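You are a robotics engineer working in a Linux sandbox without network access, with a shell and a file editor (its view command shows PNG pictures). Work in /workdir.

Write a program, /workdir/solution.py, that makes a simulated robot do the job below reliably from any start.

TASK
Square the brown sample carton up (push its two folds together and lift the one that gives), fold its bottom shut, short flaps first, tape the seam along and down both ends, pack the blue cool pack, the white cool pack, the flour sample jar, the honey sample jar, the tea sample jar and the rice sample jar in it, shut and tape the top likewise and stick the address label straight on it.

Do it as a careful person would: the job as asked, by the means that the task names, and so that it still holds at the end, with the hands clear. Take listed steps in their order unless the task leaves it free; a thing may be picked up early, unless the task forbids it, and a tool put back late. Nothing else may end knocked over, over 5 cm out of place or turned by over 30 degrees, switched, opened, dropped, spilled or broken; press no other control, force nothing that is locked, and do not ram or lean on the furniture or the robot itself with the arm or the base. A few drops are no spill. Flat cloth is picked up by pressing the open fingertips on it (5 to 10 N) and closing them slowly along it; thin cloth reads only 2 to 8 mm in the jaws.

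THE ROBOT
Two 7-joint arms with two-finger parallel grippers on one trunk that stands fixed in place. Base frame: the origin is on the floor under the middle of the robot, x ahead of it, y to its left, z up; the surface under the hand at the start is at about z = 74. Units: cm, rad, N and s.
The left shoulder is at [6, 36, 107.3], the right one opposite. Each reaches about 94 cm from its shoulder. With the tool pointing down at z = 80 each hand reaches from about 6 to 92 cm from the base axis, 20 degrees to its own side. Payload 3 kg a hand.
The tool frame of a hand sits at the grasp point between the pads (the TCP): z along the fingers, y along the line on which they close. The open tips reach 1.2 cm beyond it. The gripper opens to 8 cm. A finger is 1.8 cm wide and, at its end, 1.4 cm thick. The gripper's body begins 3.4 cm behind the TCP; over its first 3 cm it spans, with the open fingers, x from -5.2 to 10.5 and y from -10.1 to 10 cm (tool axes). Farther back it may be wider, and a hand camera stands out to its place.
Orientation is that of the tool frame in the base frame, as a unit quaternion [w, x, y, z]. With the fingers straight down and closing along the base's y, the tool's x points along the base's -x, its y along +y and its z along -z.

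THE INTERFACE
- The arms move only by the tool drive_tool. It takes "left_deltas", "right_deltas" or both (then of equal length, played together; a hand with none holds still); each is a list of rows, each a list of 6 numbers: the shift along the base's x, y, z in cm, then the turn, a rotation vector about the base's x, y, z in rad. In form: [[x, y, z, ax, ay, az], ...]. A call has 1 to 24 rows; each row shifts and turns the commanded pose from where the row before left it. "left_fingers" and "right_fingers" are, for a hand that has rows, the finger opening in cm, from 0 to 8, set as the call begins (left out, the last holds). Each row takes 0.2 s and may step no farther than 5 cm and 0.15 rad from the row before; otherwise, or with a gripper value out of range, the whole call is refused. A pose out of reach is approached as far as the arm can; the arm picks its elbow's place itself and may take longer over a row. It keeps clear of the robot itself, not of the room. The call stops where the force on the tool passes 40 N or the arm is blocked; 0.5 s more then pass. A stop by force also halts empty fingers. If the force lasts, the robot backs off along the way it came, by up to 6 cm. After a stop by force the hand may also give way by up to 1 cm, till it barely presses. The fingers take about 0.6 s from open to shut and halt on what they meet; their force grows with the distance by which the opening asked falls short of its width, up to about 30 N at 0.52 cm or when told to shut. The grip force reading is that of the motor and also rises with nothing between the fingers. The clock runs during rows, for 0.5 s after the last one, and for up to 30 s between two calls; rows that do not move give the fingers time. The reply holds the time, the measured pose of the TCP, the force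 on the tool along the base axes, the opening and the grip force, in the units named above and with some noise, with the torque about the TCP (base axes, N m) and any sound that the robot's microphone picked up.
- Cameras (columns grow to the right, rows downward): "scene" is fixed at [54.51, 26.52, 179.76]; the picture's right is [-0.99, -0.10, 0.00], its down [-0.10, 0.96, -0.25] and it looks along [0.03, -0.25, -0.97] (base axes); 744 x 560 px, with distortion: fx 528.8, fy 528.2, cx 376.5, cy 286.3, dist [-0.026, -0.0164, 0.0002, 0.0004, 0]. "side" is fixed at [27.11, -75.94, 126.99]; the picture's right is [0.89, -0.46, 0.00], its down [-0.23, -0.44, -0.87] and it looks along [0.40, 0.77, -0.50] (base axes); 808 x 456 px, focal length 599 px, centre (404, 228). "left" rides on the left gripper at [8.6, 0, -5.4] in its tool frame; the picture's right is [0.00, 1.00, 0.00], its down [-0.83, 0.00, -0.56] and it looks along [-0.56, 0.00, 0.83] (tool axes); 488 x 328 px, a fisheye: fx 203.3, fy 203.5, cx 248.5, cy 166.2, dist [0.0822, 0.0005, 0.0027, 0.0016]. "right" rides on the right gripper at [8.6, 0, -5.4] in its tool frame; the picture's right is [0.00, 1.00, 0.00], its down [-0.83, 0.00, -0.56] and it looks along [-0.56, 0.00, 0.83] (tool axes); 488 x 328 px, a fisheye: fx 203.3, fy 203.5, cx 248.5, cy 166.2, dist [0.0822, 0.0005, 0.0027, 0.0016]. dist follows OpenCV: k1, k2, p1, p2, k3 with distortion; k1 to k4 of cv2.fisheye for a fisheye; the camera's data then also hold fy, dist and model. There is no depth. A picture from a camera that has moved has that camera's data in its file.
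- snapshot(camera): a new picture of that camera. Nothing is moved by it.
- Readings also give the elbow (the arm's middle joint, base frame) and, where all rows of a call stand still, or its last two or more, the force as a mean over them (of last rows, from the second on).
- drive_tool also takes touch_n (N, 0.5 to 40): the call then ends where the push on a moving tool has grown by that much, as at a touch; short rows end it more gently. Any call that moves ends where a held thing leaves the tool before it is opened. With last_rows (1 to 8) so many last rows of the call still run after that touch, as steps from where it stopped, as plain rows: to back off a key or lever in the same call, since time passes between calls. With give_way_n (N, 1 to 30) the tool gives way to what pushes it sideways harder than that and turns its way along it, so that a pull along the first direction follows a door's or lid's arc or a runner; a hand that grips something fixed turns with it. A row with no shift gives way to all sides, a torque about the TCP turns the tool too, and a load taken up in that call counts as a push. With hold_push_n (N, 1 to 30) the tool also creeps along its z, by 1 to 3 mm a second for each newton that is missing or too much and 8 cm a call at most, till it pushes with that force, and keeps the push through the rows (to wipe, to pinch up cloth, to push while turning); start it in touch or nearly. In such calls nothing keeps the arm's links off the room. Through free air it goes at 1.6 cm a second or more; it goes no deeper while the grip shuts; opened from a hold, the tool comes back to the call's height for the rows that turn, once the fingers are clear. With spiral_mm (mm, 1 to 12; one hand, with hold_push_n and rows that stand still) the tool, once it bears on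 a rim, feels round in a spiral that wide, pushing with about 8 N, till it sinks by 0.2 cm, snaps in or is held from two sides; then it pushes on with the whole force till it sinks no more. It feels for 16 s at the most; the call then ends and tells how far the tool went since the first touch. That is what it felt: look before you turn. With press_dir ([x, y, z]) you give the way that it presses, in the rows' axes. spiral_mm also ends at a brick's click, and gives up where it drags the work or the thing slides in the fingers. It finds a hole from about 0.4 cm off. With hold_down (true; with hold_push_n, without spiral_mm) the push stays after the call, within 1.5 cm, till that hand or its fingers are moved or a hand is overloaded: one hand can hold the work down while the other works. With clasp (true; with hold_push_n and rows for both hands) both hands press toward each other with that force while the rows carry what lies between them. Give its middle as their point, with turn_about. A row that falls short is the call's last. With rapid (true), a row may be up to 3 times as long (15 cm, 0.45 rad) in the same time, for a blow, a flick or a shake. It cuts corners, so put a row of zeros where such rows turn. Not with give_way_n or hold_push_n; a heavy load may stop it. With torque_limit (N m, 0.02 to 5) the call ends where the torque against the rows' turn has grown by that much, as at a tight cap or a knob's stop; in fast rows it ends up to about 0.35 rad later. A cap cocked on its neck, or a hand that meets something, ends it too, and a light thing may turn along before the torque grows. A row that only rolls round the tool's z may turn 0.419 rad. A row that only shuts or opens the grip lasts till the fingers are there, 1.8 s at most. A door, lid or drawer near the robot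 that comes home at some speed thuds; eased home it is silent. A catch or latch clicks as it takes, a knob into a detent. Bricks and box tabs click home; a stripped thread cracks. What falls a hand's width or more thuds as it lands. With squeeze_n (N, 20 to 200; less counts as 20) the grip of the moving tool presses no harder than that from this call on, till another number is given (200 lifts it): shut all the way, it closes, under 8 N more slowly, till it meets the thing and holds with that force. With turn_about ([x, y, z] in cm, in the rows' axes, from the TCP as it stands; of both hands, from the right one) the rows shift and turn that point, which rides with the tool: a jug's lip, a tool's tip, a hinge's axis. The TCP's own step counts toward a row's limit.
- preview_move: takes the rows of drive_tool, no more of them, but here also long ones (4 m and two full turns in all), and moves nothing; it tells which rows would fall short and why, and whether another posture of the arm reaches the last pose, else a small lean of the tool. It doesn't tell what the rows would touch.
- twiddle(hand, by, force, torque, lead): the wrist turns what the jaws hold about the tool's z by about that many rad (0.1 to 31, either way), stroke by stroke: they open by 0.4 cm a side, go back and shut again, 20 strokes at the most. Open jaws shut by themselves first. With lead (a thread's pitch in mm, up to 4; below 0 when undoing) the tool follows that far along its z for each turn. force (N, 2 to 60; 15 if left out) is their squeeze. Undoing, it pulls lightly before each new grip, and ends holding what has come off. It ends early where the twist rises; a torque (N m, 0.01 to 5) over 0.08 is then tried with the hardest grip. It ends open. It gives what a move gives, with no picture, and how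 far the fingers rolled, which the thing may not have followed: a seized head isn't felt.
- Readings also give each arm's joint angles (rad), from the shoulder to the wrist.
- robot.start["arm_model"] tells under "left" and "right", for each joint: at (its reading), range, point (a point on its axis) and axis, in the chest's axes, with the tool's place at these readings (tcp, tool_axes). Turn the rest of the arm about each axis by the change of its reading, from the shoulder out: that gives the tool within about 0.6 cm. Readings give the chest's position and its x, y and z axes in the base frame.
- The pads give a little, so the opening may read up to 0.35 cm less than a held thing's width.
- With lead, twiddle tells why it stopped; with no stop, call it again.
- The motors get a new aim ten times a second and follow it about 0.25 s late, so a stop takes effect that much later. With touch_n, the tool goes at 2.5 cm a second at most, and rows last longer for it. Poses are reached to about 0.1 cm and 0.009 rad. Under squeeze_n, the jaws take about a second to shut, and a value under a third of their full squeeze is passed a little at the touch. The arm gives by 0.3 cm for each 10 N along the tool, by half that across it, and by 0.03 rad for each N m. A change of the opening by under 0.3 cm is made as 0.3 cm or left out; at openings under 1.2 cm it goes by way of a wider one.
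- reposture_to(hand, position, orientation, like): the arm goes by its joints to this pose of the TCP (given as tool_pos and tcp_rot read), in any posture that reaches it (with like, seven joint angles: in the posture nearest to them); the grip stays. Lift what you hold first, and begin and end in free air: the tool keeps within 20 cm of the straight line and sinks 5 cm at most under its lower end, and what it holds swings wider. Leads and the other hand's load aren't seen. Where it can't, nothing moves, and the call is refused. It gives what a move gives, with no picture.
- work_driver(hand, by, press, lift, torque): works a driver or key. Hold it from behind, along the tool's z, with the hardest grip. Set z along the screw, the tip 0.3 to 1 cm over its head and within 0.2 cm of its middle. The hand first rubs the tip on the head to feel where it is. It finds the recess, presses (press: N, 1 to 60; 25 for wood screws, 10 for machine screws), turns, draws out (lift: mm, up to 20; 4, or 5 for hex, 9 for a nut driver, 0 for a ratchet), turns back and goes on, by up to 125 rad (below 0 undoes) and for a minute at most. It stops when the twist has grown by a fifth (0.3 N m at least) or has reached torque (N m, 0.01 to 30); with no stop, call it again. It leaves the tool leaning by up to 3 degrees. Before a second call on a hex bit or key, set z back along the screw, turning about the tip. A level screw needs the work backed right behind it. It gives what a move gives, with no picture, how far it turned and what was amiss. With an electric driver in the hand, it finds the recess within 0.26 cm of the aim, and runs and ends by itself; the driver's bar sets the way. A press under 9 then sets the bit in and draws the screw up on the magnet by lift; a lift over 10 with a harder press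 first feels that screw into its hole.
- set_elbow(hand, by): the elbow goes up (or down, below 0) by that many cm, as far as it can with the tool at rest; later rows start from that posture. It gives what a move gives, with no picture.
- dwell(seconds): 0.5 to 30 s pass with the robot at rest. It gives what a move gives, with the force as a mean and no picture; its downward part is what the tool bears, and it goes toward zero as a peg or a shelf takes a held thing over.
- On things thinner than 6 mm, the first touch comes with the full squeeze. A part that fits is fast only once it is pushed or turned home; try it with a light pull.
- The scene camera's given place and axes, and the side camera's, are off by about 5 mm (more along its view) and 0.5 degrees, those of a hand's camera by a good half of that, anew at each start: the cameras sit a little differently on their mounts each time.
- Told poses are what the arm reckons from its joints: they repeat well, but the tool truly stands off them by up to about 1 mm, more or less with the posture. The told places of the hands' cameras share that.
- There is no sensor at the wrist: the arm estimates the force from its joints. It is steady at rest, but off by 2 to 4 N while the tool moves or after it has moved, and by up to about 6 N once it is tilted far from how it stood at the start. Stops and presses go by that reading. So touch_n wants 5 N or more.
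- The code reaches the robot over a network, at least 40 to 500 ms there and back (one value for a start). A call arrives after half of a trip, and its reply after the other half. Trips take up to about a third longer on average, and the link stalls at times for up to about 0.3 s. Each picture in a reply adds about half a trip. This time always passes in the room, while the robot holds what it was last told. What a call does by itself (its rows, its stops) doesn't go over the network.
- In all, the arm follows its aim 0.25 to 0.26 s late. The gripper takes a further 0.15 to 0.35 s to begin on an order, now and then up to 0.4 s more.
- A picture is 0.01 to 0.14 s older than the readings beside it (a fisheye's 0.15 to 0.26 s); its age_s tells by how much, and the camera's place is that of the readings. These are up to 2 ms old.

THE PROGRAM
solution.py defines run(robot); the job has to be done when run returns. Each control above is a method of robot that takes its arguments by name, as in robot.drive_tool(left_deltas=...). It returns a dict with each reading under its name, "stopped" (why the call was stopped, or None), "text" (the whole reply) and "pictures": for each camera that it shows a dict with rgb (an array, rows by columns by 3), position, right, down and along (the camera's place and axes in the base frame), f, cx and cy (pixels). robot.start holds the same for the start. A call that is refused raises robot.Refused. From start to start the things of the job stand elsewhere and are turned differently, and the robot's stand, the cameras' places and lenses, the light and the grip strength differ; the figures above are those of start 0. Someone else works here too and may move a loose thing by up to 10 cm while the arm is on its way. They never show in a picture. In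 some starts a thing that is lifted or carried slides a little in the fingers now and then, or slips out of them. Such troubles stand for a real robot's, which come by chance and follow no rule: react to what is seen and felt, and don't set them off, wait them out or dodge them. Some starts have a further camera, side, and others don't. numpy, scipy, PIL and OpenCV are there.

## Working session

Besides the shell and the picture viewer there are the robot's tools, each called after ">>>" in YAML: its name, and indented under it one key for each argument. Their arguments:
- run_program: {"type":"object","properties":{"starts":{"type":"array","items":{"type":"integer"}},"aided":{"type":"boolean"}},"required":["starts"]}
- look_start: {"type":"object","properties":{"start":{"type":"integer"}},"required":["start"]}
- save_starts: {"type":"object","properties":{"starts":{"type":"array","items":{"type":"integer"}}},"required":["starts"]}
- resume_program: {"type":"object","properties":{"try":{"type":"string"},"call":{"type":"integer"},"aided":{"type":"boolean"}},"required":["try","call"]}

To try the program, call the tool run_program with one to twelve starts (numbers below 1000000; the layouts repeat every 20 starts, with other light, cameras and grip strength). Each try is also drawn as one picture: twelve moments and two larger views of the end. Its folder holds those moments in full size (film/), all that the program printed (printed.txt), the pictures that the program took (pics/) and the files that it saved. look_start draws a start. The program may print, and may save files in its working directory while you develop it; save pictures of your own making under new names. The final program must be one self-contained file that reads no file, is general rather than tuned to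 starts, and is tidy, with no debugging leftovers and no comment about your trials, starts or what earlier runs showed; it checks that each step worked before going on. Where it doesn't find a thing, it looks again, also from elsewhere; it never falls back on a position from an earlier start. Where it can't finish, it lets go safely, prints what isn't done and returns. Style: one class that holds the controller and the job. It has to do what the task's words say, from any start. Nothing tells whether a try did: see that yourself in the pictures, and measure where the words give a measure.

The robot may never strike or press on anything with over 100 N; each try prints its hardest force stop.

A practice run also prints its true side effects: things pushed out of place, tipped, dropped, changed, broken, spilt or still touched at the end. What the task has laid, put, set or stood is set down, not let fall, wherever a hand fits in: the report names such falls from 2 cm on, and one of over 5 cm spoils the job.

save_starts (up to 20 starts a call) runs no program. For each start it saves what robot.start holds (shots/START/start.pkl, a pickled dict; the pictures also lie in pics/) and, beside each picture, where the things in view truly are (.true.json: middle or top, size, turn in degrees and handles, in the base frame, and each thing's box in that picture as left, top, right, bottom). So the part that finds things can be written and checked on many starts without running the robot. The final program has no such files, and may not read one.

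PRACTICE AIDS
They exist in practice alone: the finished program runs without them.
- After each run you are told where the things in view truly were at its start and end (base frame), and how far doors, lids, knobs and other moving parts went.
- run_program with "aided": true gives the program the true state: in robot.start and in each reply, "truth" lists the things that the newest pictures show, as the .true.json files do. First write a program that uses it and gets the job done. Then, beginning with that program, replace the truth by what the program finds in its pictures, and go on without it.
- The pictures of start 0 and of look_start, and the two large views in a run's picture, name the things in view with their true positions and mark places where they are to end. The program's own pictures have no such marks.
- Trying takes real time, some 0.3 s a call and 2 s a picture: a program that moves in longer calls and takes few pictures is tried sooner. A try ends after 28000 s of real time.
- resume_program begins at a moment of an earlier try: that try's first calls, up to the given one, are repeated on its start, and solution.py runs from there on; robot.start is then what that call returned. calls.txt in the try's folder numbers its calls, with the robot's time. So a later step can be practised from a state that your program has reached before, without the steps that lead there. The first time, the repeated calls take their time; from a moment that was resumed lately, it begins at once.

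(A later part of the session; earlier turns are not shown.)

```bash
cd /workdir/dev/src; sed -n 1,235p 30_work.py
```

```text
    # ------------------------------------------------------------------ squaring up and turning over

    @staticmethod
    def stop_at(p, left, lean=6):
        """The pose in which the sides of the left fingers stand at a point of the left fold."""
        axes = leaning(left, lean, left)
        return p - axes @ vec(-.9, 0, 1.2), axes

    @staticmethod
    def lifter(p, left):
        """The pose in which the inner edge of the right hand's outer finger lies at a point of the right fold."""
        axes = leaning(-left, 7, np.cross(Z, left))
        return p - axes @ vec(0, -4, 1.2), axes

    @staticmethod
    def corner(angle, left):
        """From the left fold to the right one, with the tube opened by that angle."""
        return -(23.7 + 17 * cos(angle) + .4 * sin(angle)) * left + 17 * sin(angle) * Z

    def clear_fold(self):
        """Slides the flat carton to the right till there is room for the hand at its left fold. Tells its place."""
        for _ in range(3):
            x, y, yaw = self.find('flat carton', 'right', 112)
            left, bodies = heading(yaw + 90), self.obstacles(but='flat carton')
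            hand = self.underside(*self.stop_at(vec(x, y, TABLE + .4) + 22.6 * left, left), 4)
            shift = max((-gone * Y for gone in (0, *np.arange(3., 15))),
                        key=lambda shift: min(self.room(hand + shift, bodies), 1.2 + .6 * shift.any()) + shift[1] / 50
                        - .6 * shift.any())
            self.note('fold', self.room(hand, bodies), shift)
            if not shift.any():
                break
            self.go('right', (vec(x, y, 100), frame(-Z, -heading(yaw))))
            self.drag('right', vec(x, y, 75.1), shift, 8)
            self.places['flat carton'] = self.places['flat carton'] + shift
        return self.places['flat carton']

    def square_up(self):
        """Pushes the two folds together and lifts the right one, and takes the tube to the work place meanwhile."""
        self.middle = self.shape = None
        x, y, yaw = self.clear_fold()
        left = heading(yaw + 90)

        def squeeze():
            return (self.force('left') - self.force('right')) @ left / 2

        def hands(lean=6):
            return self.stop_at(near, left, lean), self.lifter(far, left)

        near, far = vec(x, y, TABLE + 22) + 22.6 * left, vec(x, y, TABLE + 22) - 22.7 * left
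        path = [hands()]
        near, far = near - 19 * Z, far - 19 * Z
        self.both(path + [hands()], grip={'left': 4, 'right': 8})
        near, far = near - 2.62 * Z, far - 2.15 * Z
        self.both([hands()], step=1)
        rest = squeeze()
        for step in [1.4] + [.1] * 16:
            near, far = near - step * left, far + step * left
            self.both([hands()] * 2, step=.3)
            if squeeze() - rest > 5:
                break
        else:
            raise Trouble('the two folds were not felt')
        far = far + 3 * Z + .15 * left
        self.both([hands()], step=.6)
        for _ in range(4):
            far = far + .2 * left
            self.both([hands()] * 2)
            if squeeze() - rest > 28:
                raise Trouble('the fold does not give')
        self.middle, self.yaw = vec(min(self.work_place[0], self.back - 16), LANE, TABLE), WORK
        start, end, path = near - .1 * left, self.at(12.5, 0, near[2]), []
        aside = start - left * max(start[1] - end[1], 0) / left[1]
        for angle in np.arange(20, 81, 2.5):
            slid, turned = np.interp(angle, [28, 45], [0, 1]), np.interp(angle, [42, 65], [0, 1])
            left = heading(90 + yaw * (1 - turned))
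            near = start + slid * (aside - start) + turned * (end - aside) + np.interp(angle, [20, 32], [0, 1.2]) * Z
            far = near + self.corner(angle, left)
            path.append(hands(np.interp(angle, [52, 76], [6, 28])))
        self.both(path, step=2)
        near, far = near - .4 * Z, near + self.corner(82, left) - Z
        self.both([hands(28)], step=.5)
        self.set_creases()
        self.shape = LONG + .2, 13.6, TABLE + 17.7
        self.check_carton()
        del self.places['flat carton']

    def set_creases(self):
        """Bends the tube past square by its upper right corner and holds it there, so that it comes to rest square."""
        def edge(pose):
            return pose[0] + pose[1] @ vec(0, -4, 1.2)

        def arc(start, end):
            return 17 * ((cos(start) - cos(end)) * Y + (sin(end) - sin(start)) * Z)

        if not self.press('right', -Z, 22, 3.5, rest=0 * Z):
            raise Trouble('the tube did not open')
        angle, base = 82., edge(self.pose('right'))[2] + .1 - 17 * sin(82)
        self.shift('left', Y, step=.25)
        self.go('left', (self.aim['left'][0] + 8 * Z, None), (self.aim['left'][0] + 16 * Y + 25 * Z, leaning(Y, 0, Y)))
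        for _ in range(20):
            ahead, outward = angle + (4 if angle < 126 else 2), sin(angle) * Z - cos(angle) * Y
            push = self.force('right') @ outward
            if angle < 100 and push < 5:
                raise Trouble('the tube fell shut again')
            ease = np.clip((push - np.interp(angle, [88, 100, 125], [22, 14, 6])) / 60, -.15, .3)
            self.go('right', (self.aim['right'][0] + arc(angle, ahead) + ease * outward, None), (None, None))
            angle = ahead
            if angle > 115:
                angle = 180 - np.degrees(np.arcsin(min(1, (edge(self.pose('right'))[2] - base + .35 * cos(angle)) / 17)))
            self.note('angle', angle)
            if angle > 134 or angle > 124 and self.force('right') @ (outward - Y) > 18:
                break
        self.wait(16)
        back = [(self.aim['right'][0] + arc(angle, to) + .6 * Z, None) for to in np.linspace(angle, 100, 7)]
        self.go('right', *back, (back[-1][0] + 6 * Z - 3 * Y, None), step=2)

    def roll_over(self, axis, half, centre, size, grasp, roll, to, yaw=0.):
        """Clasps the carton between the fingertips of both hands and sets it down turned by a right angle.

        It is clasped along the axis at the grasp point; size is its half length across that axis and its half height.
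        """
        def hands(point, gap, angle, swivel=0.):
            pair = []
            for outward in (axis, -axis):
                axes = rot(Z, swivel) @ rot(axis, angle) @ leaning(outward, 80, Z)
                pair.append((point + rot(Z, swivel) @ outward * gap - axes @ vec(.9, 0, 1.2), axes))
            return pair

        def squeeze():
            return (self.force('left') - self.force('right')) @ axis / 2

        high = vec(*grasp[:2], max(grasp[2] + 6, min(self.aim[hand][0][2] for hand in HANDS)))
        self.both([hands(high, half + 5, roll), hands(grasp, half + 3, roll)], grip={'left': 3, 'right': 3})
        rest, gap = squeeze(), half + .2
        self.both([hands(grasp, gap, roll)], step=.8)
        for _ in range(6):
            gap -= .22
            self.both([hands(grasp, gap, roll)] * 2)
            if squeeze() - rest > 6.5:
                break
        else:
            raise Trouble('the carton was not felt between the hands')
        path = []
        for part in np.linspace(0, 1, 10):
            middle = centre + part * (to - centre)
            middle[2] = TABLE + size[0] * sin(90 * part) + size[1] * cos(90 * part) + 1.2
            point = middle + rot(Z, yaw * part) @ rot(axis, 90 * part) @ (grasp - centre)
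            path.append(hands(point, gap, roll + 90 * part, yaw * part))
        self.both(path, step=2)
        point = point - 1.1 * Z
        self.both([hands(point, gap, roll + 90, yaw)] * 2, step=.4)
        self.both([hands(point, gap + 1, roll + 90, yaw), hands(point, gap + 4, roll + 90, yaw)], step=1)
        self.middle, self.yaw = to, self.yaw + yaw

    def stand_up(self):
        """Stands the tube on its top flaps."""
        self.roll_over(self.along, LONG + CARD / 2, self.at(0, 0, TABLE + 8.85), (13.6, 8.85),
                       self.at(0, 3, TABLE + 15), -45, self.work_place, WORK - self.yaw)
        self.move(*[[(self.aim[hand][0] + 18 * Z, None)] for hand in HANDS])
        self.shape = LONG + .2, SHORT + .2, self.level + FLAP - .2

    def turn_upright(self):
        """Rolls the carton over an end onto its taped bottom."""
        half = SHORT + CARD / 2
        if self.shape[0] > LONG:
            self.roll_over(self.across, half, self.at(0, 0, TABLE + 9.45), (12.4, 9.45), self.at(-4, 0, 90), -45,
                           self.middle)
            self.shape = 9.45, SHORT + .2, TABLE + 24.8
        self.roll_over(self.across, half, self.at(0, 0, TABLE + 12.4), (9.45, 12.4), self.at(.5, 0, 92.5), -90,
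                       self.middle)
        self.move(*[[(self.aim[hand][0] + 20 * Z, None)] for hand in HANDS])
        self.level = TOP_UP
        self.shape = LONG + .2, SHORT + .2, self.level + FLAP - .2

    def swivel(self, to, yaw):
        """Takes the open carton by a long flap and slides it to another place and heading."""
        def holding(height):
            return self.at(0, -SHORT, self.level + height), frame(-Z, -self.along)

        if np.linalg.norm(to - self.middle) < 2 and abs(yaw - self.yaw) < 3:
            return
        self.go('right', self.rise('right', self.level + 16), holding(16), width=5)
        self.go('right', holding(6.6), step=2)
        if not .1 < self.grip('right', 0) < .8:
            raise Trouble('the long flap is not in the fingers')
        start, first, path = self.middle, self.yaw, []
        for part in np.linspace(0, 1, 10):
            self.middle, self.yaw = start + part * (to - start), first + part * (yaw - first)
            path.append(holding(6.65))
        self.go('right', *path, turn=.08, step=1.5)
        self.grip('right', 5)
        self.go('right', holding(16))

    # ------------------------------------------------------------------ folding

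    def on_flap(self, hinge, outward, angle, radius, lean, camera, width=8.):
        """The pose in which the inner finger of an open hand lies on a flap that is folded in by that angle."""
        flap, normal = Z * cos(angle) - outward * sin(angle), outward * cos(angle) + Z * sin(angle)
        axes = leaning(outward, lean, camera)
        tip = hinge + radius * flap + normal * (CARD / 2 + .7 * abs(cos(lean + angle)))
        return tip - axes @ vec(0, -(width / 2 + .7) * np.sign(axes[:, 1] @ outward), 1.2), axes

    def fold_short_flaps(self, depth):
        """Bends both short flaps well past level, since they spring back."""
        def hands(angle, off=0., up=0.):
            lean = np.interp(angle, [45, 100, 150], [35, 15, 8])
            return [self.on_flap(self.at(end * (LONG + off), -2.7, self.level - .6 + up), end * self.along,
                                 angle, 4.2, lean, self.across) for end in (1, -1)]

        self.swivel(self.work_place, WORK)
        self.both([hands(0, 8, 14), hands(0, 6), hands(0, 1.5)], grip={'left': 8, 'right': 8})
        self.shape = None
        self.both([hands(angle) for angle in np.linspace(0, depth, 20)], step=1)
        self.note('short', self.wait(11) or self.force('left'), self.force('right'))
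        self.both([hands(angle) for angle in np.linspace(depth, 60, 6)] + [hands(50, 5, 3), hands(50, 6, 14)], step=2)

    def on_long_flap(self, side, along, angle, off=0., up=0., radius=5., lean=40.):
        hinge = self.at(along, side * (SHORT + off), self.level - .2 + up)
        return self.on_flap(hinge, side * self.across, angle, radius, lean, -self.along)

    def fold_long_flaps(self):
        """Folds both long flaps at once, so that their pushes cancel. They spring back part of the way."""
        def hands(angle, off=0., up=0.):
            return [self.on_long_flap(side, 0, angle, off, up) for side in (1, -1)]

        self.both([hands(0, 7, 14), hands(0, 5), hands(0, 1.5)], grip={'left': 8, 'right': 8})
        self.both([hands(angle) for angle in np.linspace(0, 94, 19)], step=1.2)
        self.wait(3)
        self.both([hands(70), hands(50), hands(45, 2, 2), hands(45, 8, 10)], step=2)

    def trap_short_flaps(self):
        """Brings the near long flap over the short ones while the right hand holds these down.

        The contents keep them from being bent far enough to rest level. The left hand turns the flap by its end, since
        a push would slide the carton.
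```

```bash
cd /workdir/dev/src; sed -n 236,460p 30_work.py
```

```text
        """
        axes = leaning(-self.across, 14, self.across)

        def holder(across, height):
            return self.at(0, across, self.level + height) - axes @ vec(0, 0, 1.2), axes

        def pincher(angle, off=0., up=0.):
            turn = rot(self.along, angle)
            return self.at(10.5 + off, SHORT, self.level - .2 + up) + 6.8 * turn @ Z, turn @ leaning(self.along, 80, Z)

        self.both([(pincher(0, 10, 10), holder(-1.2, 16)), (pincher(0, 5), holder(-1.2, 5))], grip={'left': 4, 'right': 8})
        self.both([(pincher(0, 3), holder(-2.2, 3.3)), (pincher(0), holder(-2.2, -.6))], step=1)
        if not .1 < self.grip('left', 0) < .8:
            raise Trouble('the long flap is not in the fingers')
        self.go('left', *[pincher(angle) for angle in np.linspace(4, 70, 18)])
        self.go('right', holder(-2.6, 3), holder(-4, 10), holder(-4, 18))
        self.wait(8)
        self.go('left', *[pincher(angle) for angle in range(62, 37, -6)])
        self.grip('left', 2.5)
        self.go('left', pincher(38, 6), pincher(20, 10, 14), step=2)

    def fold_top_flaps(self):
        """Folds the near long flap on and holds the carton by it while the far one is folded."""
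        def near(angle, off=0., up=0.):
            return self.on_long_flap(1, 0, angle, off, up)

        def far(angle, off=0., up=0.):
            return self.on_long_flap(-1, 0, angle, off, up, np.interp(angle, [45, 80], [7, 5]))

        self.both([(near(20, 7, 14), far(0, 7, 14)), (near(20, 4), far(0, 5)), (near(20), far(0, 2))],
                  grip={'left': 8, 'right': 8})
        rest = self.force('left')
        self.go('left', *[near(angle) for angle in range(25, 91, 5)], (None, None), step=1.2)
        if not self.press('left', -Z, 22, 2.5, rest=rest):
            raise Trouble('the near long flap is not under the left hand')
        self.go('right', *[far(angle) for angle in range(0, 96, 5)], step=1.2)
        self.wait(3)
        self.both([(near(*pose), far(*pose)) for pose in ((70,), (50,), (45, 2, 2), (45, 8, 10))], step=2)

    def shut_bottom(self):
        self.fold_short_flaps(150)
        self.retire('left')
        self.swivel(self.tape_place, TAPE)
        self.fold_long_flaps()

    def shut_top(self):
        self.retire('left')
        self.fold_short_flaps(122)
        self.retire('left')
        self.trap_short_flaps()
        self.retire('left')
        self.swivel(self.tape_place, TAPE)
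        self.fold_top_flaps()

    def hold_seam(self):
        """The left hand presses both long flaps down at the near end, a finger on each."""
        axes = leaning(-self.along, 9, -self.along)

        def holder(height):
            return self.at(-8.8, 0, self.level + height) - axes @ vec(.9, 0, 1.2), axes

        self.go('left', holder(12), holder(7), (None, None), width=6)
        rest = self.force('left')
        self.go('left', holder(.1), (None, None), step=.8)
        if not self.press('left', -Z, 19, 2.5, rest=rest):
            raise Trouble('the long flaps are not under the left hand')

    # ------------------------------------------------------------------ taping

    @staticmethod
    def on_handle(place):
        """The pose in which the tape gun is held where it lies."""
        return placed(vec(-8.3, -2.83, 76.9), place), frame(-Z, -heading(place[2]))

    def handle_line(self):
        """The way that the held gun's handle runs and where it passes the pads, in the tool's axes, if it shows.

        The camera sees it from close by, so its width in the picture tells how far off it is.
        """
        picture = self.picture('right')
        p, axes = self.pose('right')
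        eye = (np.asarray(picture['position']) - p) @ axes
        grid = np.dstack(np.broadcast_arrays(np.arange(2, 8.3, .25)[:, None], np.arange(-4, 4, .01), -1.7))
        rgb = self.colours(picture, grid @ axes.T + p)
        points = []
        for row, redness in zip(grid, ndimage.gaussian_filter1d(rgb @ (1, -2, 1) / rgb.sum(axis=2), 2)):
            middle = np.median(redness[360:440])
            runs = ndimage.label(redness > middle / 2)[0]
            if middle > .1 and runs[400]:
                ends = row[runs == runs[400]][[0, -1]]
                points.append(eye + (ends.mean(axis=0) - eye) * 2.2 / (ends[1, 1] - ends[0, 1] + 1e-6))
        if len(points) < 15:
            return None
        points = np.array(points)
        slopes = [stats.theilslopes(points[:, k], points[:, 0])[0] for k in (1, 2)]
        way = vec(1, *slopes)
        return unit(way), np.median(points - points[:, :1] * way, axis=0)

    def gauge_gun(self):
        """Notes how the gun has turned and sunk in the fingers since it was taken. Tells whether it is fit for use."""
        line = self.handle_line()
        if line is None:
            return False
        turn, sunk = Rotation.align_vectors(line[:1], self.gun_taken[:1])[0], (line[1] - self.gun_taken[1])[2]
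        self.note('gauge', np.degrees(turn.as_rotvec()), sunk)
        if abs(sunk) > 1.2:
            return False
        self.gun_turn, self.gun_sunk = turn.as_matrix(), sunk
        return np.degrees(turn.magnitude()) < 10.5

    def with_gun(self, p, axes):
        """The pose that puts the gun where a hand that held it true would put it from this pose."""
        return p - self.gun_sunk * axes[:, 2], axes @ self.gun_turn.T

    def take_gun(self):
        """Grips the tape gun where it lies."""
        p, axes = self.on_handle(self.find('tape gun', 'right', 100))
        self.go('right', (p + 20 * Z, axes), (p + 5 * Z, axes), width=6)
        if self.go('right', (p, axes), step=.5, touch_n=12) or not 1.8 < self.grip('right', 0) < 2.5:
            self.grip('right', 6)
            raise Trouble('the tape gun is not in the fingers')
        self.held['right'] = 'tape gun', p + .1 * Z, axes
        self.gun_taken, self.gun_turn, self.gun_sunk, self.gun_reach = self.handle_line(), np.eye(3), 0, 18.76
        if self.gun_taken is None:
            raise Trouble('the tape gun is not seen in the fingers')

    def lay_gun(self, place):
        if 'right' not in self.held:
            self.take_gun()
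            self.shift('right', 3 * Z, step=1)
        p, axes = self.on_handle(place)
        self.set_down('right', p + .1 * Z, axes)
        self.places['tape gun'] = place
        x, y, turn = self.find('tape gun', 'right', 100) - place
        if np.hypot(x, y) > 2.5 or cos(turn) < cos(15):
            raise Trouble('the tape gun does not lie where it was put')

    def gun_at(self, along, height, pitch):
        """The pose that puts the gun's roller there on the seam's plane, with the handle raised by that angle."""
        nose = cos(pitch) * self.along - sin(pitch) * Z
        back = sin(pitch) * self.along + cos(pitch) * Z
        return self.with_gun(self.at(along, 0, self.level + height) - self.gun_reach * nose + 3.08 * back,
                             frame(np.cross(back, nose), -nose))

    def roll_on(self, along, height, pitch, way, newtons, stiffness, reach):
        """Feels for the carton with the roller, from that place on. Tells how far it went."""
        start = self.gun_at(along, height, pitch)
        self.go('right', start, (None, None), (None, None), step=.3)
        self.press('right', way, newtons, reach, stiffness)
        return (self.aim['right'][0] - start[0]) @ way

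    def tape_seam(self):
        """Rolls the tape up the far end, along the seam and down the near end, and cuts it there."""
        end = LONG + CARD / 2
        self.retire('right')
        self.take_gun()
        self.hold_seam()
        self.shift('right', 3 * Z, step=1)
        p, axes = self.gun_at(6, 4, 86)
        self.go('right', (vec(min(self.aim['right'][0][0], 56), -54, 88), None), (p - 18 * self.across, axes),
                self.gun_at(end + 4, 4, 86), step=3, turn=.1)
        if not self.gauge_gun():
            self.shift('right', -18 * self.across)
            raise Trouble('the tape gun has turned in the fingers')
        self.go('right', self.gun_at(end + 4, 4, 86), self.gun_at(end + 3.5, -5.5, 86), step=3, turn=.1)
        self.heard = ''
        far = end + 2.1 - self.roll_on(end + 2.4, -5.5, 86, -self.along, 4.5, 14, 2.4)
        self.go('right', self.gun_at(far, -5.5, 86), self.gun_at(far, 0, 86), self.gun_at(far, .9, 86),
                self.gun_at(far - .4, 1.8, 86), step=.6)
        self.gauge_gun()
        top = 1.7 - self.roll_on(far - 1.2, 1.7, 86, -Z, 10, 35, 2)
        self.note('far', far - end, 'top', top)
        self.go('right', self.gun_at(far - 4, top, 88), self.gun_at(far - 8.5, top, 88), step=.6)
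        if 'rip' not in self.heard:
            self.shift('right', 4 * Z, step=1)
            self.shift('right', -18 * self.across)
            raise Trouble('the tape has not taken hold')
        self.hold_side()
        self.gun_reach += top - .87
        near = -end - .8
        for along, height, pitch in ((0, .75, 70), (-6, .55, 52), (near + 1, .4, 40), (near - .7, .4, 40)):
            self.go('right', self.gun_at(along, height, pitch), step=1, turn=.06)
        self.go('right', self.gun_at(near - 1.7, .3, 40), self.gun_at(near - 1.9, -.8, 40), step=.4)
        self.gauge_gun()
        wall = near - 1.3 + self.roll_on(near - 1.6, -.8, 40, self.along, 4.5, 14, 2)
        self.note('near', wall - near)
        for height in (-.8, -2.5, -4, -5.5):
            self.go('right', self.gun_at(wall, height, 40), step=.6)
        for pitch in (48, 52, 56, 60):
            self.go('right', self.gun_at(wall, -5.5, pitch), turn=.04)
            if 'snap' in self.heard:
                break
        else:
            raise Trouble('the tape was not cut')
        self.go('right', self.gun_at(near - 4, -5, pitch), self.gun_at(near - 4, 5, pitch), step=1.5)
        self.shift('right', -18 * self.across + 6 * self.along)
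        self.shift('left', 3 * Z, step=1.5)

    def hold_side(self):
        """The tape now holds the flaps; the left hand makes way for the gun and holds the carton by its edge."""
        axes = leaning(self.across, 12, self.across)

        def holder(along, across, height):
            return self.at(along, across, self.level + height) - axes @ vec(.9, 0, 1.2), axes

        self.shift('left', 2 * Z, step=.7)
        self.go('left', (self.aim['left'][0] + 6 * self.across, None), holder(-7, 11, 2), holder(0, 8.3, 2),
                holder(0, 8.3, .5), (None, None), width=8, step=3)
        if not self.press('left', -Z, 15, 1.5):
            raise Trouble('the carton is not under the left hand')


    def tape(self, gun_place):
        """Tapes the shut face, lays the gun down and looks at the strip."""
        self.attempt(self.tape_seam)
        self.attempt(self.lay_gun, gun_place)
        self.shape = LONG + .2, SHORT + .2, self.level
        self.check_carton()
```

```bash
cd /workdir/dev/src; cat 40_pack.py 50_label.py 60_job.py 80_dev.py 89_run.py; cat ../sm
```

```text
    # ------------------------------------------------------------------ packing

    def carton_body(self, margin):
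        return placed(block(LONG + margin, SHORT + margin, TABLE, 93), vec(*self.middle[:2], self.yaw))

    def obstacles(self, but, margin=1.2):
        """The corners of the wall, of all that stands on the table and of the carton with a margin round it."""
        bodies = [block(120, 5, TABLE, 200) + (self.wall + 4.5) * Y]
        bodies += [placed(BODIES[name], place) for name, place in self.places.items() if name != but]
        return bodies if self.middle is None else bodies + [self.carton_body(margin)]

    @staticmethod
    def room(points, bodies):
        """How far points stay, sideways, from the bodies that reach up to them."""
        least = 20.
        for body in bodies:
            outline = cv2.convexHull(body[:, :2].astype(np.float32))
            for x, y, _ in points[points[:, 2] < body[:, 2].max() + .5]:
                least = min(least, -cv2.pointPolygonTest(outline, (x, y), True))
        return least

    @staticmethod
    def underside(p, axes, width):
        """Points on the fingers, on the underside of the hand and round the wrist."""
        fingers = [(x, side * (width / 2 + out), z) for x in (-1, 1) for side in (-1, 1)
                   for out, z in ((0, 1.2), (1.4, 1.2), (1.9, -1), (2.6, -2.5))]
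        return np.vstack([fingers, PALM, WRIST]) @ axes.T + p

    @staticmethod
    def spins(x, y):
        """The headings of the camera that the left wrist allows over a place."""
        return bearing(vec(x - 6, y - 36)) + np.arange(-10, 286, 5.)

    def best_grasp(self, name, place, spin, pitch):
        """The grasp with the most room round the hand: its merit, its place, the camera's heading and the opening."""
        x, y, long_way = place
        ways, bodies, tilt, options = self.spins(x, y), self.obstacles(but=name), self.fallen.get(name), []
        if 'pack' in name or tilt == 90:
            ways = [way for way in long_way + np.arange(-720, 721, 180) if ways[0] <= way <= ways[-1]]
        for way in ways:
            p = vec(x, y, 76.4 if tilt else 77.8) if 'jar' in name else vec(x, y, 76.1) + .9 * heading(way)
            awkward = .3 * (1 - cos(way - long_way)) if tilt == 90 else abs(way - spin) / 900
            for width in (7.4, 6.4):
                room = self.room(self.underside(p, leaning(heading(way), pitch, heading(way)), width), bodies)
                options.append((min(room, 1.6) + .3 * (width - 7.4) - awkward, p, way, width))
        return max(options, key=lambda option: option[0])

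    def best_drag(self, name, spin, pitch):
        """The shift of a pack, and the camera's heading for it, that makes the most room for a grasp."""
        place, bodies, options = self.places[name], self.obstacles(but=name), []
        outline = placed(vec(*[(x, y, TABLE) for x in np.linspace(-4.25, 4.25, 5) for y in (-2.5, 0, 2.5)]), place)
        hands = {way: self.underside(vec(*place[:2], 77.6), frame(-Z, heading(way)), 1.5)
                 for way in self.spins(*place[:2])[::3]}
        for shift in (length * heading(angle) for length in (2, 4, 6, 8) for angle in range(0, 360, 20)):
            x, y, _ = place + shift
            if self.edge + 4 < x < 80:
                free = {way: min(self.room(hand + part * shift, bodies) for part in (0, .5, 1))
                        for way, hand in hands.items()}
                way = max(free, key=free.get)
                room = min(free[way], *(self.room(outline + part * shift, bodies) + 1 for part in (.5, 1)),
                           self.best_grasp(name, place + shift, spin, pitch)[0])
                options.append((room - np.linalg.norm(shift) / 40, shift, way))
        return max(options, key=lambda option: option[0])

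    def drag(self, hand, top, shift, width):
        """Slides a flat thing along the table under the fingertips."""
        self.go(hand, (top + 8 * Z, None), (top + 2 * Z, None), (None, None), width=width)
        rest = self.force(hand)
        self.go(hand, (top + 1.4 * Z, None), (None, None), step=.5)
        if not self.press(hand, -Z, 10, 1, rest=rest):
            raise Trouble('there is nothing to slide under the fingers')
        self.shift(hand, shift, step=.8)
        self.shift(hand, 8 * Z, step=2)

    def pick(self, name, spin, pitch):
        """Takes a jar or a pack with the left hand."""
        drags, missed = 0, False
        for _ in range(8):
            _, planned, first, width = self.best_grasp(name, self.places[name], spin, pitch)
            self.carry('left', planned, first, pitch)
            self.go('left', (vec(*planned[:2], 95), None), (None, None), (None, None), width=8)
            chart = self.look('left')
            for other, *_ in PACKING:
                if other != name and other in self.places:
                    self.spot(other, chart, near=not missed)
            if not self.spot(name, chart):
                self.fallen.setdefault(name, 0)
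                self.find(name, 'left', 108)
                continue
            room, p, way, width = self.best_grasp(name, self.places[name], spin, pitch)
            self.note('grasp', room, p, way, width)
            if room < .7 and 'pack' in name and drags < 2:
                drags += 1
                _, shift, way = self.best_drag(name, spin, pitch)
                self.carry('left', self.places[name] * (1, 1, 0), way)
                self.drag('left', vec(*self.places[name][:2], 76.4), shift, 1.5)
                self.places[name] = self.places[name] + shift
            elif np.linalg.norm(p - planned) < 4:
                if abs(way - first) > 20:
                    self.carry('left', p, way, pitch)
                axes = leaning(heading(way), pitch, heading(way))
                self.go('left', (vec(*p[:2], 95), axes), (p + 5.5 * Z, None), width=width)
                landed = self.go('left', (p, None), step=.5, touch_n=10)
                if not landed and abs(self.grip('left', 0) - (4.4 if 'jar' in name else 4.95)) < .35:
                    self.held['left'] = name, p, axes
                    self.shift('left', 3 * Z, step=1.5)
                    return
                self.grip('left', width)
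                self.fallen.setdefault(name, 0)
                missed = True
        raise Trouble(f'the {name} was not grasped')

    def tip(self, name):
        """Sets the held jar on its rim where there is room, so that it tips on by a right angle as it is let go."""
        def pose(x, y, way):
            return vec(x, y, 77.1), leaning(-heading(way), 58, heading(way))

        def merit(place):
            p, axes = pose(*place)
            points = np.vstack([self.underside(p, axes, 7.4), placed(drum(4, TABLE, TABLE)[::6], place)])
            return min(self.room(points, bodies), 3) - np.linalg.norm(p - self.aim['left'][0]) / 40

        bodies = self.obstacles(but=name)
        place = max((vec(6, 36, way + turn) + reach * heading(way) for reach in range(42, 57, 2) for way in range(-48, 1, 4)
                     for turn in (90, 120, 150, 180) if 6 + reach * cos(way) > self.edge + 7), key=merit)
        p, axes = pose(*place)
        self.carry('left', p * (1, 1, 0), place[2])
        self.go('left', (p + 18 * Z, axes), (p + 2.5 * Z, axes), step=3)
        self.go('left', (p - .6 * Z, axes), step=.3, touch_n=8)
        self.grip('left', 7.4)
        del self.held['left']
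        self.places[name] = place
        self.go('left', (p - 3 * axes[:, 2] + 2 * Z, None), (p + 18 * Z, None), (p + 29 * Z, frame(-Z, heading(place[2]))))
        self.find(name, 'left', 104)

    def retrieve(self, name):
        """Finds a thing that has slipped and slides the carton away from it. Tells whether it lies outside the carton."""
        def gap():
            return self.room(vec((*self.places[name][:2], TABLE)), [self.carton_body(0)])

        over_carton = gap() < 5
        try:
            self.find(name, 'left', 108)
        except Trouble:
            if not over_carton:
                raise
            return False
        if gap() < 12:
            self.retire('left')
            self.swivel(self.work_place - 16 * Y, WORK)
            self.retire('right')
        return True

    def stow(self, name, lane, spot, shove):
        """Sets a thing down at a spot in a lane of the carton, and shoves it on till its rim stands at shove.

        The hand only just fits in. It leans away from the robot, which keeps the wrist off the flaps.
        """
        spin, pitch = self.yaw - 90 * lane, 6 * lane
        low = 78.75 if 'jar' in name else 77.3

        def inside(along, z, entering=False):
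            lateral = (3.7 if lane > 0 else -2.4) - .7 * lane * entering
            lean = rot(self.across, np.interp(along, [1.8, 2.5], [0, -10]))
            return self.at(along, lateral, z), lean @ leaning(heading(spin), pitch, heading(spin))

        if name in self.fallen and not self.retrieve(name):
            del self.places[name]
            self.retire('right')
            return
        self.pick(name, spin, min(pitch, 0))
        for _ in range(4):
            if self.fallen.get(name):
                self.tip(name)
                self.pick(name, spin, min(pitch, 0))
        width, beside = self.width('left'), vec(self.work_place[0], LANE + LONG + 14, LOW)
        self.go('left', self.rise('left', LOW), (beside, None))
        self.carry('left', beside, spin, pitch, LOW)
        if self.middle[1] < LANE - 5:
            self.swivel(self.work_place, WORK)
            self.retire('right')
        self.go('left', self.rise('left', 100), inside(0, 100, True))
        self.go('left', inside(0, 85, True), inside(0, 83), inside(spot, low + 2), step=2)
        self.go('left', inside(spot, low), step=.7)
        self.grip('left', width + 1.1)
        del self.places[name], self.held['left']
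        if shove:
            behind = -1.75 if shove > 0 else 2.5
            self.go('left', inside(spot, 81.5), step=2)
            self.go('left', inside(0, 81.5), inside(behind, 81.5), (None, None), width=0, step=1)
            self.go('left', inside(behind, min(low, 78.1)), step=1)
            opening = float(np.clip(2 * (abs(shove) - 2.6), 0, 8))
            self.go('left', inside(shove - np.sign(shove) * (opening / 2 + 1.4), min(low, 78.1)), step=.5)
            if opening:
                self.grip('left', opening)
            self.go('left', inside(0, min(low, 78.1)), (None, None), width=max(opening - 1.5, 0))
            spot = 0
        self.go('left', inside(spot, 82), inside(0, 83), inside(0, 86, True), inside(0, 100, True), step=3)

    def check_contents(self):
        self.retire('left')
        self.view('right', *self.at(0, -4.6, 112))
    # ------------------------------------------------------------------ labelling

    def take_label(self):
        """Pinches the label's free end, lifting it meanwhile, and peels it off the feeder."""
        self.retire(*HANDS)
        x, y, yaw = self.find('label', 'left', 102)
        way = heading(yaw)
        axes = leaning(-way, 52, heading(yaw + 90))
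        fingers = axes[:, 2]
        p = vec(x, y, 81.5) - 3.05 * way - 1.2 * fingers
        self.swing('left', p - 5 * fingers + 12 * Z, axes, like=[0, .5, .4, 2.3, -2.3, .7, 1])
        self.go('left', (p - 5 * fingers, axes), (p - 3 * fingers, axes), width=4)
        self.go('left', (p, axes), step=1)
        self.go('left', (p + 1.4 * Z, axes), *[(None, None)] * 4, step=.7, width=0)
        self.held['left'] = 'label', p, axes
        self.shift('left', 2 * Z - way, step=.4)
        self.shift('left', 15 * Z - 5 * way, step=1)
        self.picture('left')

    def lay_label(self):
        """Sets the label's far end on the carton and lowers the rest till it sticks, then draws the fingers off."""
        axes = leaning(-self.along, 45, self.across)

        def holding(along, height):
            return self.at(along, 4.2, self.level + height) - 1.2 * axes[:, 2], axes

        self.take_label()
        self.go('left', holding(-.1, 14), holding(-.1, 9), step=3, turn=.1)
        self.go('left', holding(-.6, 7.5), holding(-2.2, 6), holding(-3.1, 4.5), holding(-3.6, 3.2), holding(-3.8, 2.6),
                step=.4)
        self.grip('left', 1.5)
        del self.held['left']
        self.go('left', holding(-6.8, 4), step=.3)
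        self.go('left', holding(-8, 12))

    def rub_label(self):
        """Presses the label on with the fingertips, spot by spot; a stroke would drag the carton along."""
        axes = frame(-Z, -self.along)

        def dab(along, height):
            return self.at(along, 4.2, self.level + 1.2 + height), axes

        self.go('left', dab(0, 8), dab(0, 1), (None, None), width=1)
        rest = self.force('left')
        self.go('left', dab(0, .1), (None, None), step=.5)
        if not self.press('left', -Z, 12, 1.2, rest=rest):
            raise Trouble('the label is not under the fingers')
        depth = self.aim['left'][0][2] - dab(0, 0)[0][2]
        heights = 1, 1, *np.linspace(.3, depth, 7), depth, depth, .3, 1
        for width in (1, 4.4):
            self.go('left', dab(0, 1), (None, None), width=width)
            self.go('left', *[dab(along, height) for along in (2.6, 4.8, .4, -1.8, -4) for height in heights])
        self.check_carton()

    # ------------------------------------------------------------------ the job

    def attempt(self, step, *args):
        """Does a step. After a mishap the hands let go, the carton is looked at and the step is begun anew."""
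        mishaps = []
        for _ in range(4):
            try:
                if mishaps:
                    self.let_go()
                    if self.shape:
                        self.check_carton()
                return step(*args)
            except Trouble as trouble:
                print('Mishap:', trouble)
                mishaps.append(trouble)
        raise Stuck(mishaps[-1])

    def steps(self):
        return [
            ('survey', self.survey),
            ('park', lambda: self.lay_gun(self.gun_park)),
            ('square', self.square_up),
            ('stand', self.stand_up), ('standc', self.check_carton),
            ('bottom', self.shut_bottom),
            ('tape', lambda: self.tape(self.gun_park)),
            ('flip', self.turn_upright),
            ('place', lambda: (self.retire('left'), self.swivel(self.work_place, WORK), self.check_carton())),
            *[(spot[0].split()[0], lambda spot=spot: self.stow(*spot)) for spot in PACKING],
            ('contents', self.check_contents),
            ('top', self.shut_top),
            ('tape2', lambda: self.tape(self.gun_home)),
            ('label', self.lay_label),
            ('rub', self.rub_label),
        ]

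import re, pickle, base64, time, json
np.set_printoptions(precision=2, suppress=True, linewidth=200)
_LOG = open('log.txt', 'w')
def print(*a, **k):
    _LOG.write(' '.join(str(x) for x in a) + '\n'); _LOG.flush()
ROWS = CFG.get('rows', 24)
class Dev(Packer):
    n = 0; stops = 0; stage = ''; shots = 0
    def __init__(self, robot):
        if CFG.get('state'): robot.start.setdefault('arm_model', None)
        super().__init__(robot)
    def note(self, *a):
        if a[0] == 'spot' and a[3] is not None:
            t = self.seen.get(a[1].replace('flat', 'brown sample').replace('tape', 'red tape').replace('label', 'address label'))
            if t:
                c, w = vec(*t['centre'][:2], 0), t['yaw']
                tp = {'flat carton': c + 8.5 * heading(w) + (w + 90) * Z, 'tape gun': placed(vec(3.52, 1.02, w), [*c[:2], w]), 'label': c - .75 * heading(w + 90) + (w + 90) * Z}.get(a[1], c + (w + 90) * Z)
                e = a[3] - tp; e[2] = 0 if 'jar' in a[1] else (e[2] + 90) % 180 - 90
                a = (*a[:3], a[3].round(1), 'err', e.round(1), 'BAD' if a[2] > THINGS[a[1]][0] and (np.linalg.norm(e[:2]) > 1 or abs(e[2]) > 5) else '')
        if a[0] == 'carton':
            t = self.T('inside')
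            if t: a = (*a, 'true', vec(*(vec(*t['top']) - self.middle)[:2], (t['yaw'] - self.yaw + 90) % 180 - 90).round(1))
        print('   note', *a)
    seen = {}; was = {}
    def T(self, name, reply=None):
        for t in (reply or self.now).get('truth') or []:
            if t['name'].endswith(name): return t
    def brief(self):
        o = []
        for t in self.now.get('truth') or []:
            n = t['name'].replace('brown sample carton', '').strip()
            if 'moves' in t:
                k = ''.join(w[0] if w != 'back' else 'k' for w in n.split()[:2])
                if abs(t['now']) > 1.5 and k not in ('kw', 'rw') and not (self.level == TOP_UP and k[1] in 'bw'): o.append(k + f"={t['now']:.0f}")
            elif 'gun' in n and 2 < self.width('right') < 3.2 and self.now['right_gripper_force'] > 8:
                p, axes = self.pose('right'); o.append(f"G{((vec(*t['centre']) - p) @ axes).round(1).tolist()}t{t['tilt']}")
            elif n == '': o.append(f"C{t['centre']}y{t['yaw']:.0f}t{t['tilt']}")
        return ' '.join(sorted(o))
    def call(self, name, **args):
        if self.n - self.base > CFG.get('budget', 900) or self.stops > 7: raise SystemExit('budget')
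        q0 = np.array(self.now['left_joint angles']); r = super().call(name, **args); self.n += 1
        for t in r.get('truth') or []: self.seen[t['name']] = t
        if name != 'snapshot':
            hands = [self.pose(h)[0] for h in HANDS if .02 < self.width(h) < 5.2 and r[h + '_gripper_force'] > 8]
            for t in r.get('truth') or []:
                if 'centre' in t and 'moves' not in t and not re.search('wall|flap|inside', t['name']) and ('carton' not in t['name'] or self.stage in ('survey', 'park')):
                    c = vec(*t['centre']); o = self.was.get(t['name'])
                    held = any(np.linalg.norm(h - c) < 14 for h in hands)
                    if o is not None and not held and (np.linalg.norm(c - o[0]) > .45 or abs(t.get('tilt', 0) - o[1]) > 10):
                        print('   MOVED', t['name'], o[0], '->', c, 'yaw', t['yaw'], 'tilt', t.get('tilt'))
                    if o is None or not held: self.was[t['name']] = (c, t.get('tilt', 0))
        self.stops += 'passed its limit' in str(r.get('stopped')) or 'blocked' in str(r.get('stopped'))
        if name == 'snapshot':
            self.shots += 1
            pickle.dump({'pic': r['pictures'][args['camera']], 'read': {k: v for k, v in self.now.items() if k != 'pictures'}, 'truth': r.get('truth'), 'box': (self.middle, self.yaw, self.level), 'shape': self.shape, 'places': dict(self.places), 'table': (self.edge, self.wall)},
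                        open(f"{self.n:03d}_{self.stage}_{args['camera']}.pkl", 'wb'))
            return r
        out = f"[{self.n}] {r['t']:.0f}s {self.stage}"
        for h in HANDS:
            if h + '_deltas' in args or name != 'drive_tool':
                q = np.array(r[h + '_joint angles']); rg = np.array(self.robot.start['arm_model'][h]['range']) if 'arm_model' in self.robot.start else None
                mg = np.minimum(q - LO, HI - q)
                out += f" {h[0].upper()}{self.pose(h)[0].round(1).tolist()} F{self.force(h).round(0).astype(int).tolist()} w{self.width(h):.1f}"
                if r[h + '_gripper_force'] > 8: out += f"g{r[h + '_gripper_force']:.0f}"
                if h == 'left':
                    gap = min(self.wall - self.arm(h, q + k * (q0 - q))[2] for k in (np.linspace(0, .9, 10) if name == 'reposture_to' else [0]))
                    if gap < 2.5: out += f" elb{gap:.1f}"
                if mg.min() < .2: out += f" !q{mg.argmin() + 1}:{q[mg.argmin()]:.2f}"
        out += ' ' + self.brief()
        for line in r['text'].split('\n'):
            if line and not line.startswith(('t:', 'left_', 'right_', 'chest', 'left joints allow', 'right joints allow', 'stops so far')): out += ' | ' + line[:170]
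        print(out.replace(', ', ',').replace('heard: ', '~'))
        return r
    def snap(self, camera):
        try: return self.call('snapshot', camera=camera)
        except Trouble: return self.call('snapshot', camera='scene')
    def true_box(self):
        t = self.T('inside')
        if t and self.middle is not None:
            d = vec(*t['top']) - self.at(0, 0, 0); print('   box off', np.round([d @ self.along, d @ self.across, (t['yaw'] - self.yaw + 90) % 180 - 90], 1), self.middle[:2])
    def run(self):
        self.base = 0; first = None
        if CFG.get('state'):
            st = pickle.loads(base64.b64decode(CFG['state'])); self.__dict__.update(st); self.base = self.n; first = st['stage']
        try:
            for name, step in self.steps():
                if first and name != first: continue
                first = None; self.stage = name
                st = {k: v for k, v in self.__dict__.items() if k not in ('robot', 'now', 'base')}
                pickle.dump(st, open(f'state_{name}.pkl', 'wb'))
                print(f'== {name} at call {self.n}', 'qL', np.round(self.now['left_joint angles'], 1), 'qR', np.round(self.now['right_joint angles'], 1))
                self.attempt(step)
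                self.true_box()
                if name == CFG.get('until'): break
        except Stuck as e:
            print('TROUBLE', e)
        except Exception:
            import traceback; print(traceback.format_exc())
        self.stage = 'end'; self.snap('side')
LO = np.array([-2.86, -1.73, -2.86, .1, -2.86, -.58, -3.65]); HI = np.array([2.86, 1.73, 2.86, 3.04, 2.86, 3.12, 2.08])
def run(robot):
    Dev(robot).run()
#!/usr/bin/env python3
"""summary of the last N runs: ./sm N [regex]"""
import sys,glob,re
ds=sorted(glob.glob('/workdir/runs/*/'))[-int(sys.argv[1]):]; pat=sys.argv[2] if len(sys.argv)>2 else r'stopped|leant|of reach|thud|crack|BAD|TROUBLE|Error|MOVED|Mishap|note (check)|elb|!q[^4]'
for d in ds:
    L=open(d+'log.txt').read().split('\n'); st=[l.split()[1] for l in L if l.startswith('==')]
    off=[max(abs(float(x)) for x in re.findall(r'-?[\d.]+',l.split(']')[0])[:2]) for l in L if 'box off' in l][1:]
    print('##',d.split('/')[-2],'last',st[-1] if st else None,'maxoff',max(off,default=0))
    stage=''
    for i,l in enumerate(L):
        if l.startswith('=='): stage=l.split()[1]
        f=[int(x) for m in re.findall(r' F\[([-\d,]+)\]',l) for x in m.split(',')]
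        if l.startswith('   MOVED') and (stage in ('top','label') or stage in ('blue','white','flour','honey','tea','rice') and re.search(r'-> \[ *\d+\.\d* +-(1|2|3)\d.*tilt \d$',l)): continue
        if stage=='survey' and 'elb2' in l: continue
        if stage=='flip': l=re.sub(r'!q5:2.[67]','',l)
        if 'note gauge' in l and max(abs(float(x)) for x in re.findall(r'-?[\d.]+(?:e-?\d+)?',l.split(']')[0]))>1.5: print('  ',stage,l[:60])
        if 'MOVED red' in l and stage in ('park','tape2'): continue
        if re.search(pat,l) or (f and max(map(abs,f))>30):
            l=re.sub(r' (fb|kb|lb|rb)=\d+| lw=\d+| C\[.*?t\d+|; the commanded.*|sample |cool ','',l); l=re.sub(r'(\.\d\d)\d+',r'\1',l)
            print('  ',(stage+' ' if l.startswith(' ') else '')+re.sub(' +',' ',l)[:170])
```

```bash
cd /workdir/dev; ./b notruth rows=24 budget=1200; python3 -m pyflakes ../solution.py 2>&1 | head; grep -h "heard" ../runs/054_start5/calls.txt | head -3; ls ../runs | tail -5; ls ../runs/054_start5 | head -30; nproc; grep -m3 "~" ../runs/054_start5/log.txt
```

```text
python3.13: No module named pyflakes
054_start5
054_start7
054_start8
055_start5
056_start5
005_survey_left.pkl
006_survey_right.pkl
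008_survey_left.pkl
009_survey_right.pkl
014_park_right.pkl
018_park_right.pkl
021_park_right.pkl
030_square_right.pkl
042_square_right.pkl
137_gun_right.pkl
141_gun_right.pkl
144_gun_right.pkl
148_tape_right.pkl
160_tape_right.pkl
182_tape_right.pkl
208_putgun_side.pkl
209_putgun_scene.pkl
247_pack_left.pkl
268_pack_left.pkl
289_pack_left.pkl
310_pack_left.pkl
330_pack_left.pkl
345_pack_left.pkl
417_gun2_right.pkl
421_gun2_right.pkl
424_gun2_right.pkl
428_tape2_right.pkl
438_tape2_right.pkl
462_tape2_right.pkl
487_putgun2_side.pkl
2
[158] 270s tape R[71.0,-15.0,112.2] F[4,-2,-4] w2.2g32 C[54.6,-12.0,87.6]y-160t90 G[-4.4,1.8,0.1]t90 fb=90 kb=90 rb=90 | ~rip,rip
[164] 276s tape R[69.8,-15.3,112.9] F[3,-3,2] w2.2g32 C[54.6,-12.0,87.6]y-160t90 G[-4.5,1.8,0.1]t90 fb=90 kb=90 rb=90 | ~rip
[166] 280s tape R[63.6,-17.5,112.8] F[3,-5,5] w2.2g32 C[54.6,-11.9,87.6]y-160t90 G[-4.5,1.7,0.1]t91 fb=90 kb=90 rb=90 | ~rip,rip
```

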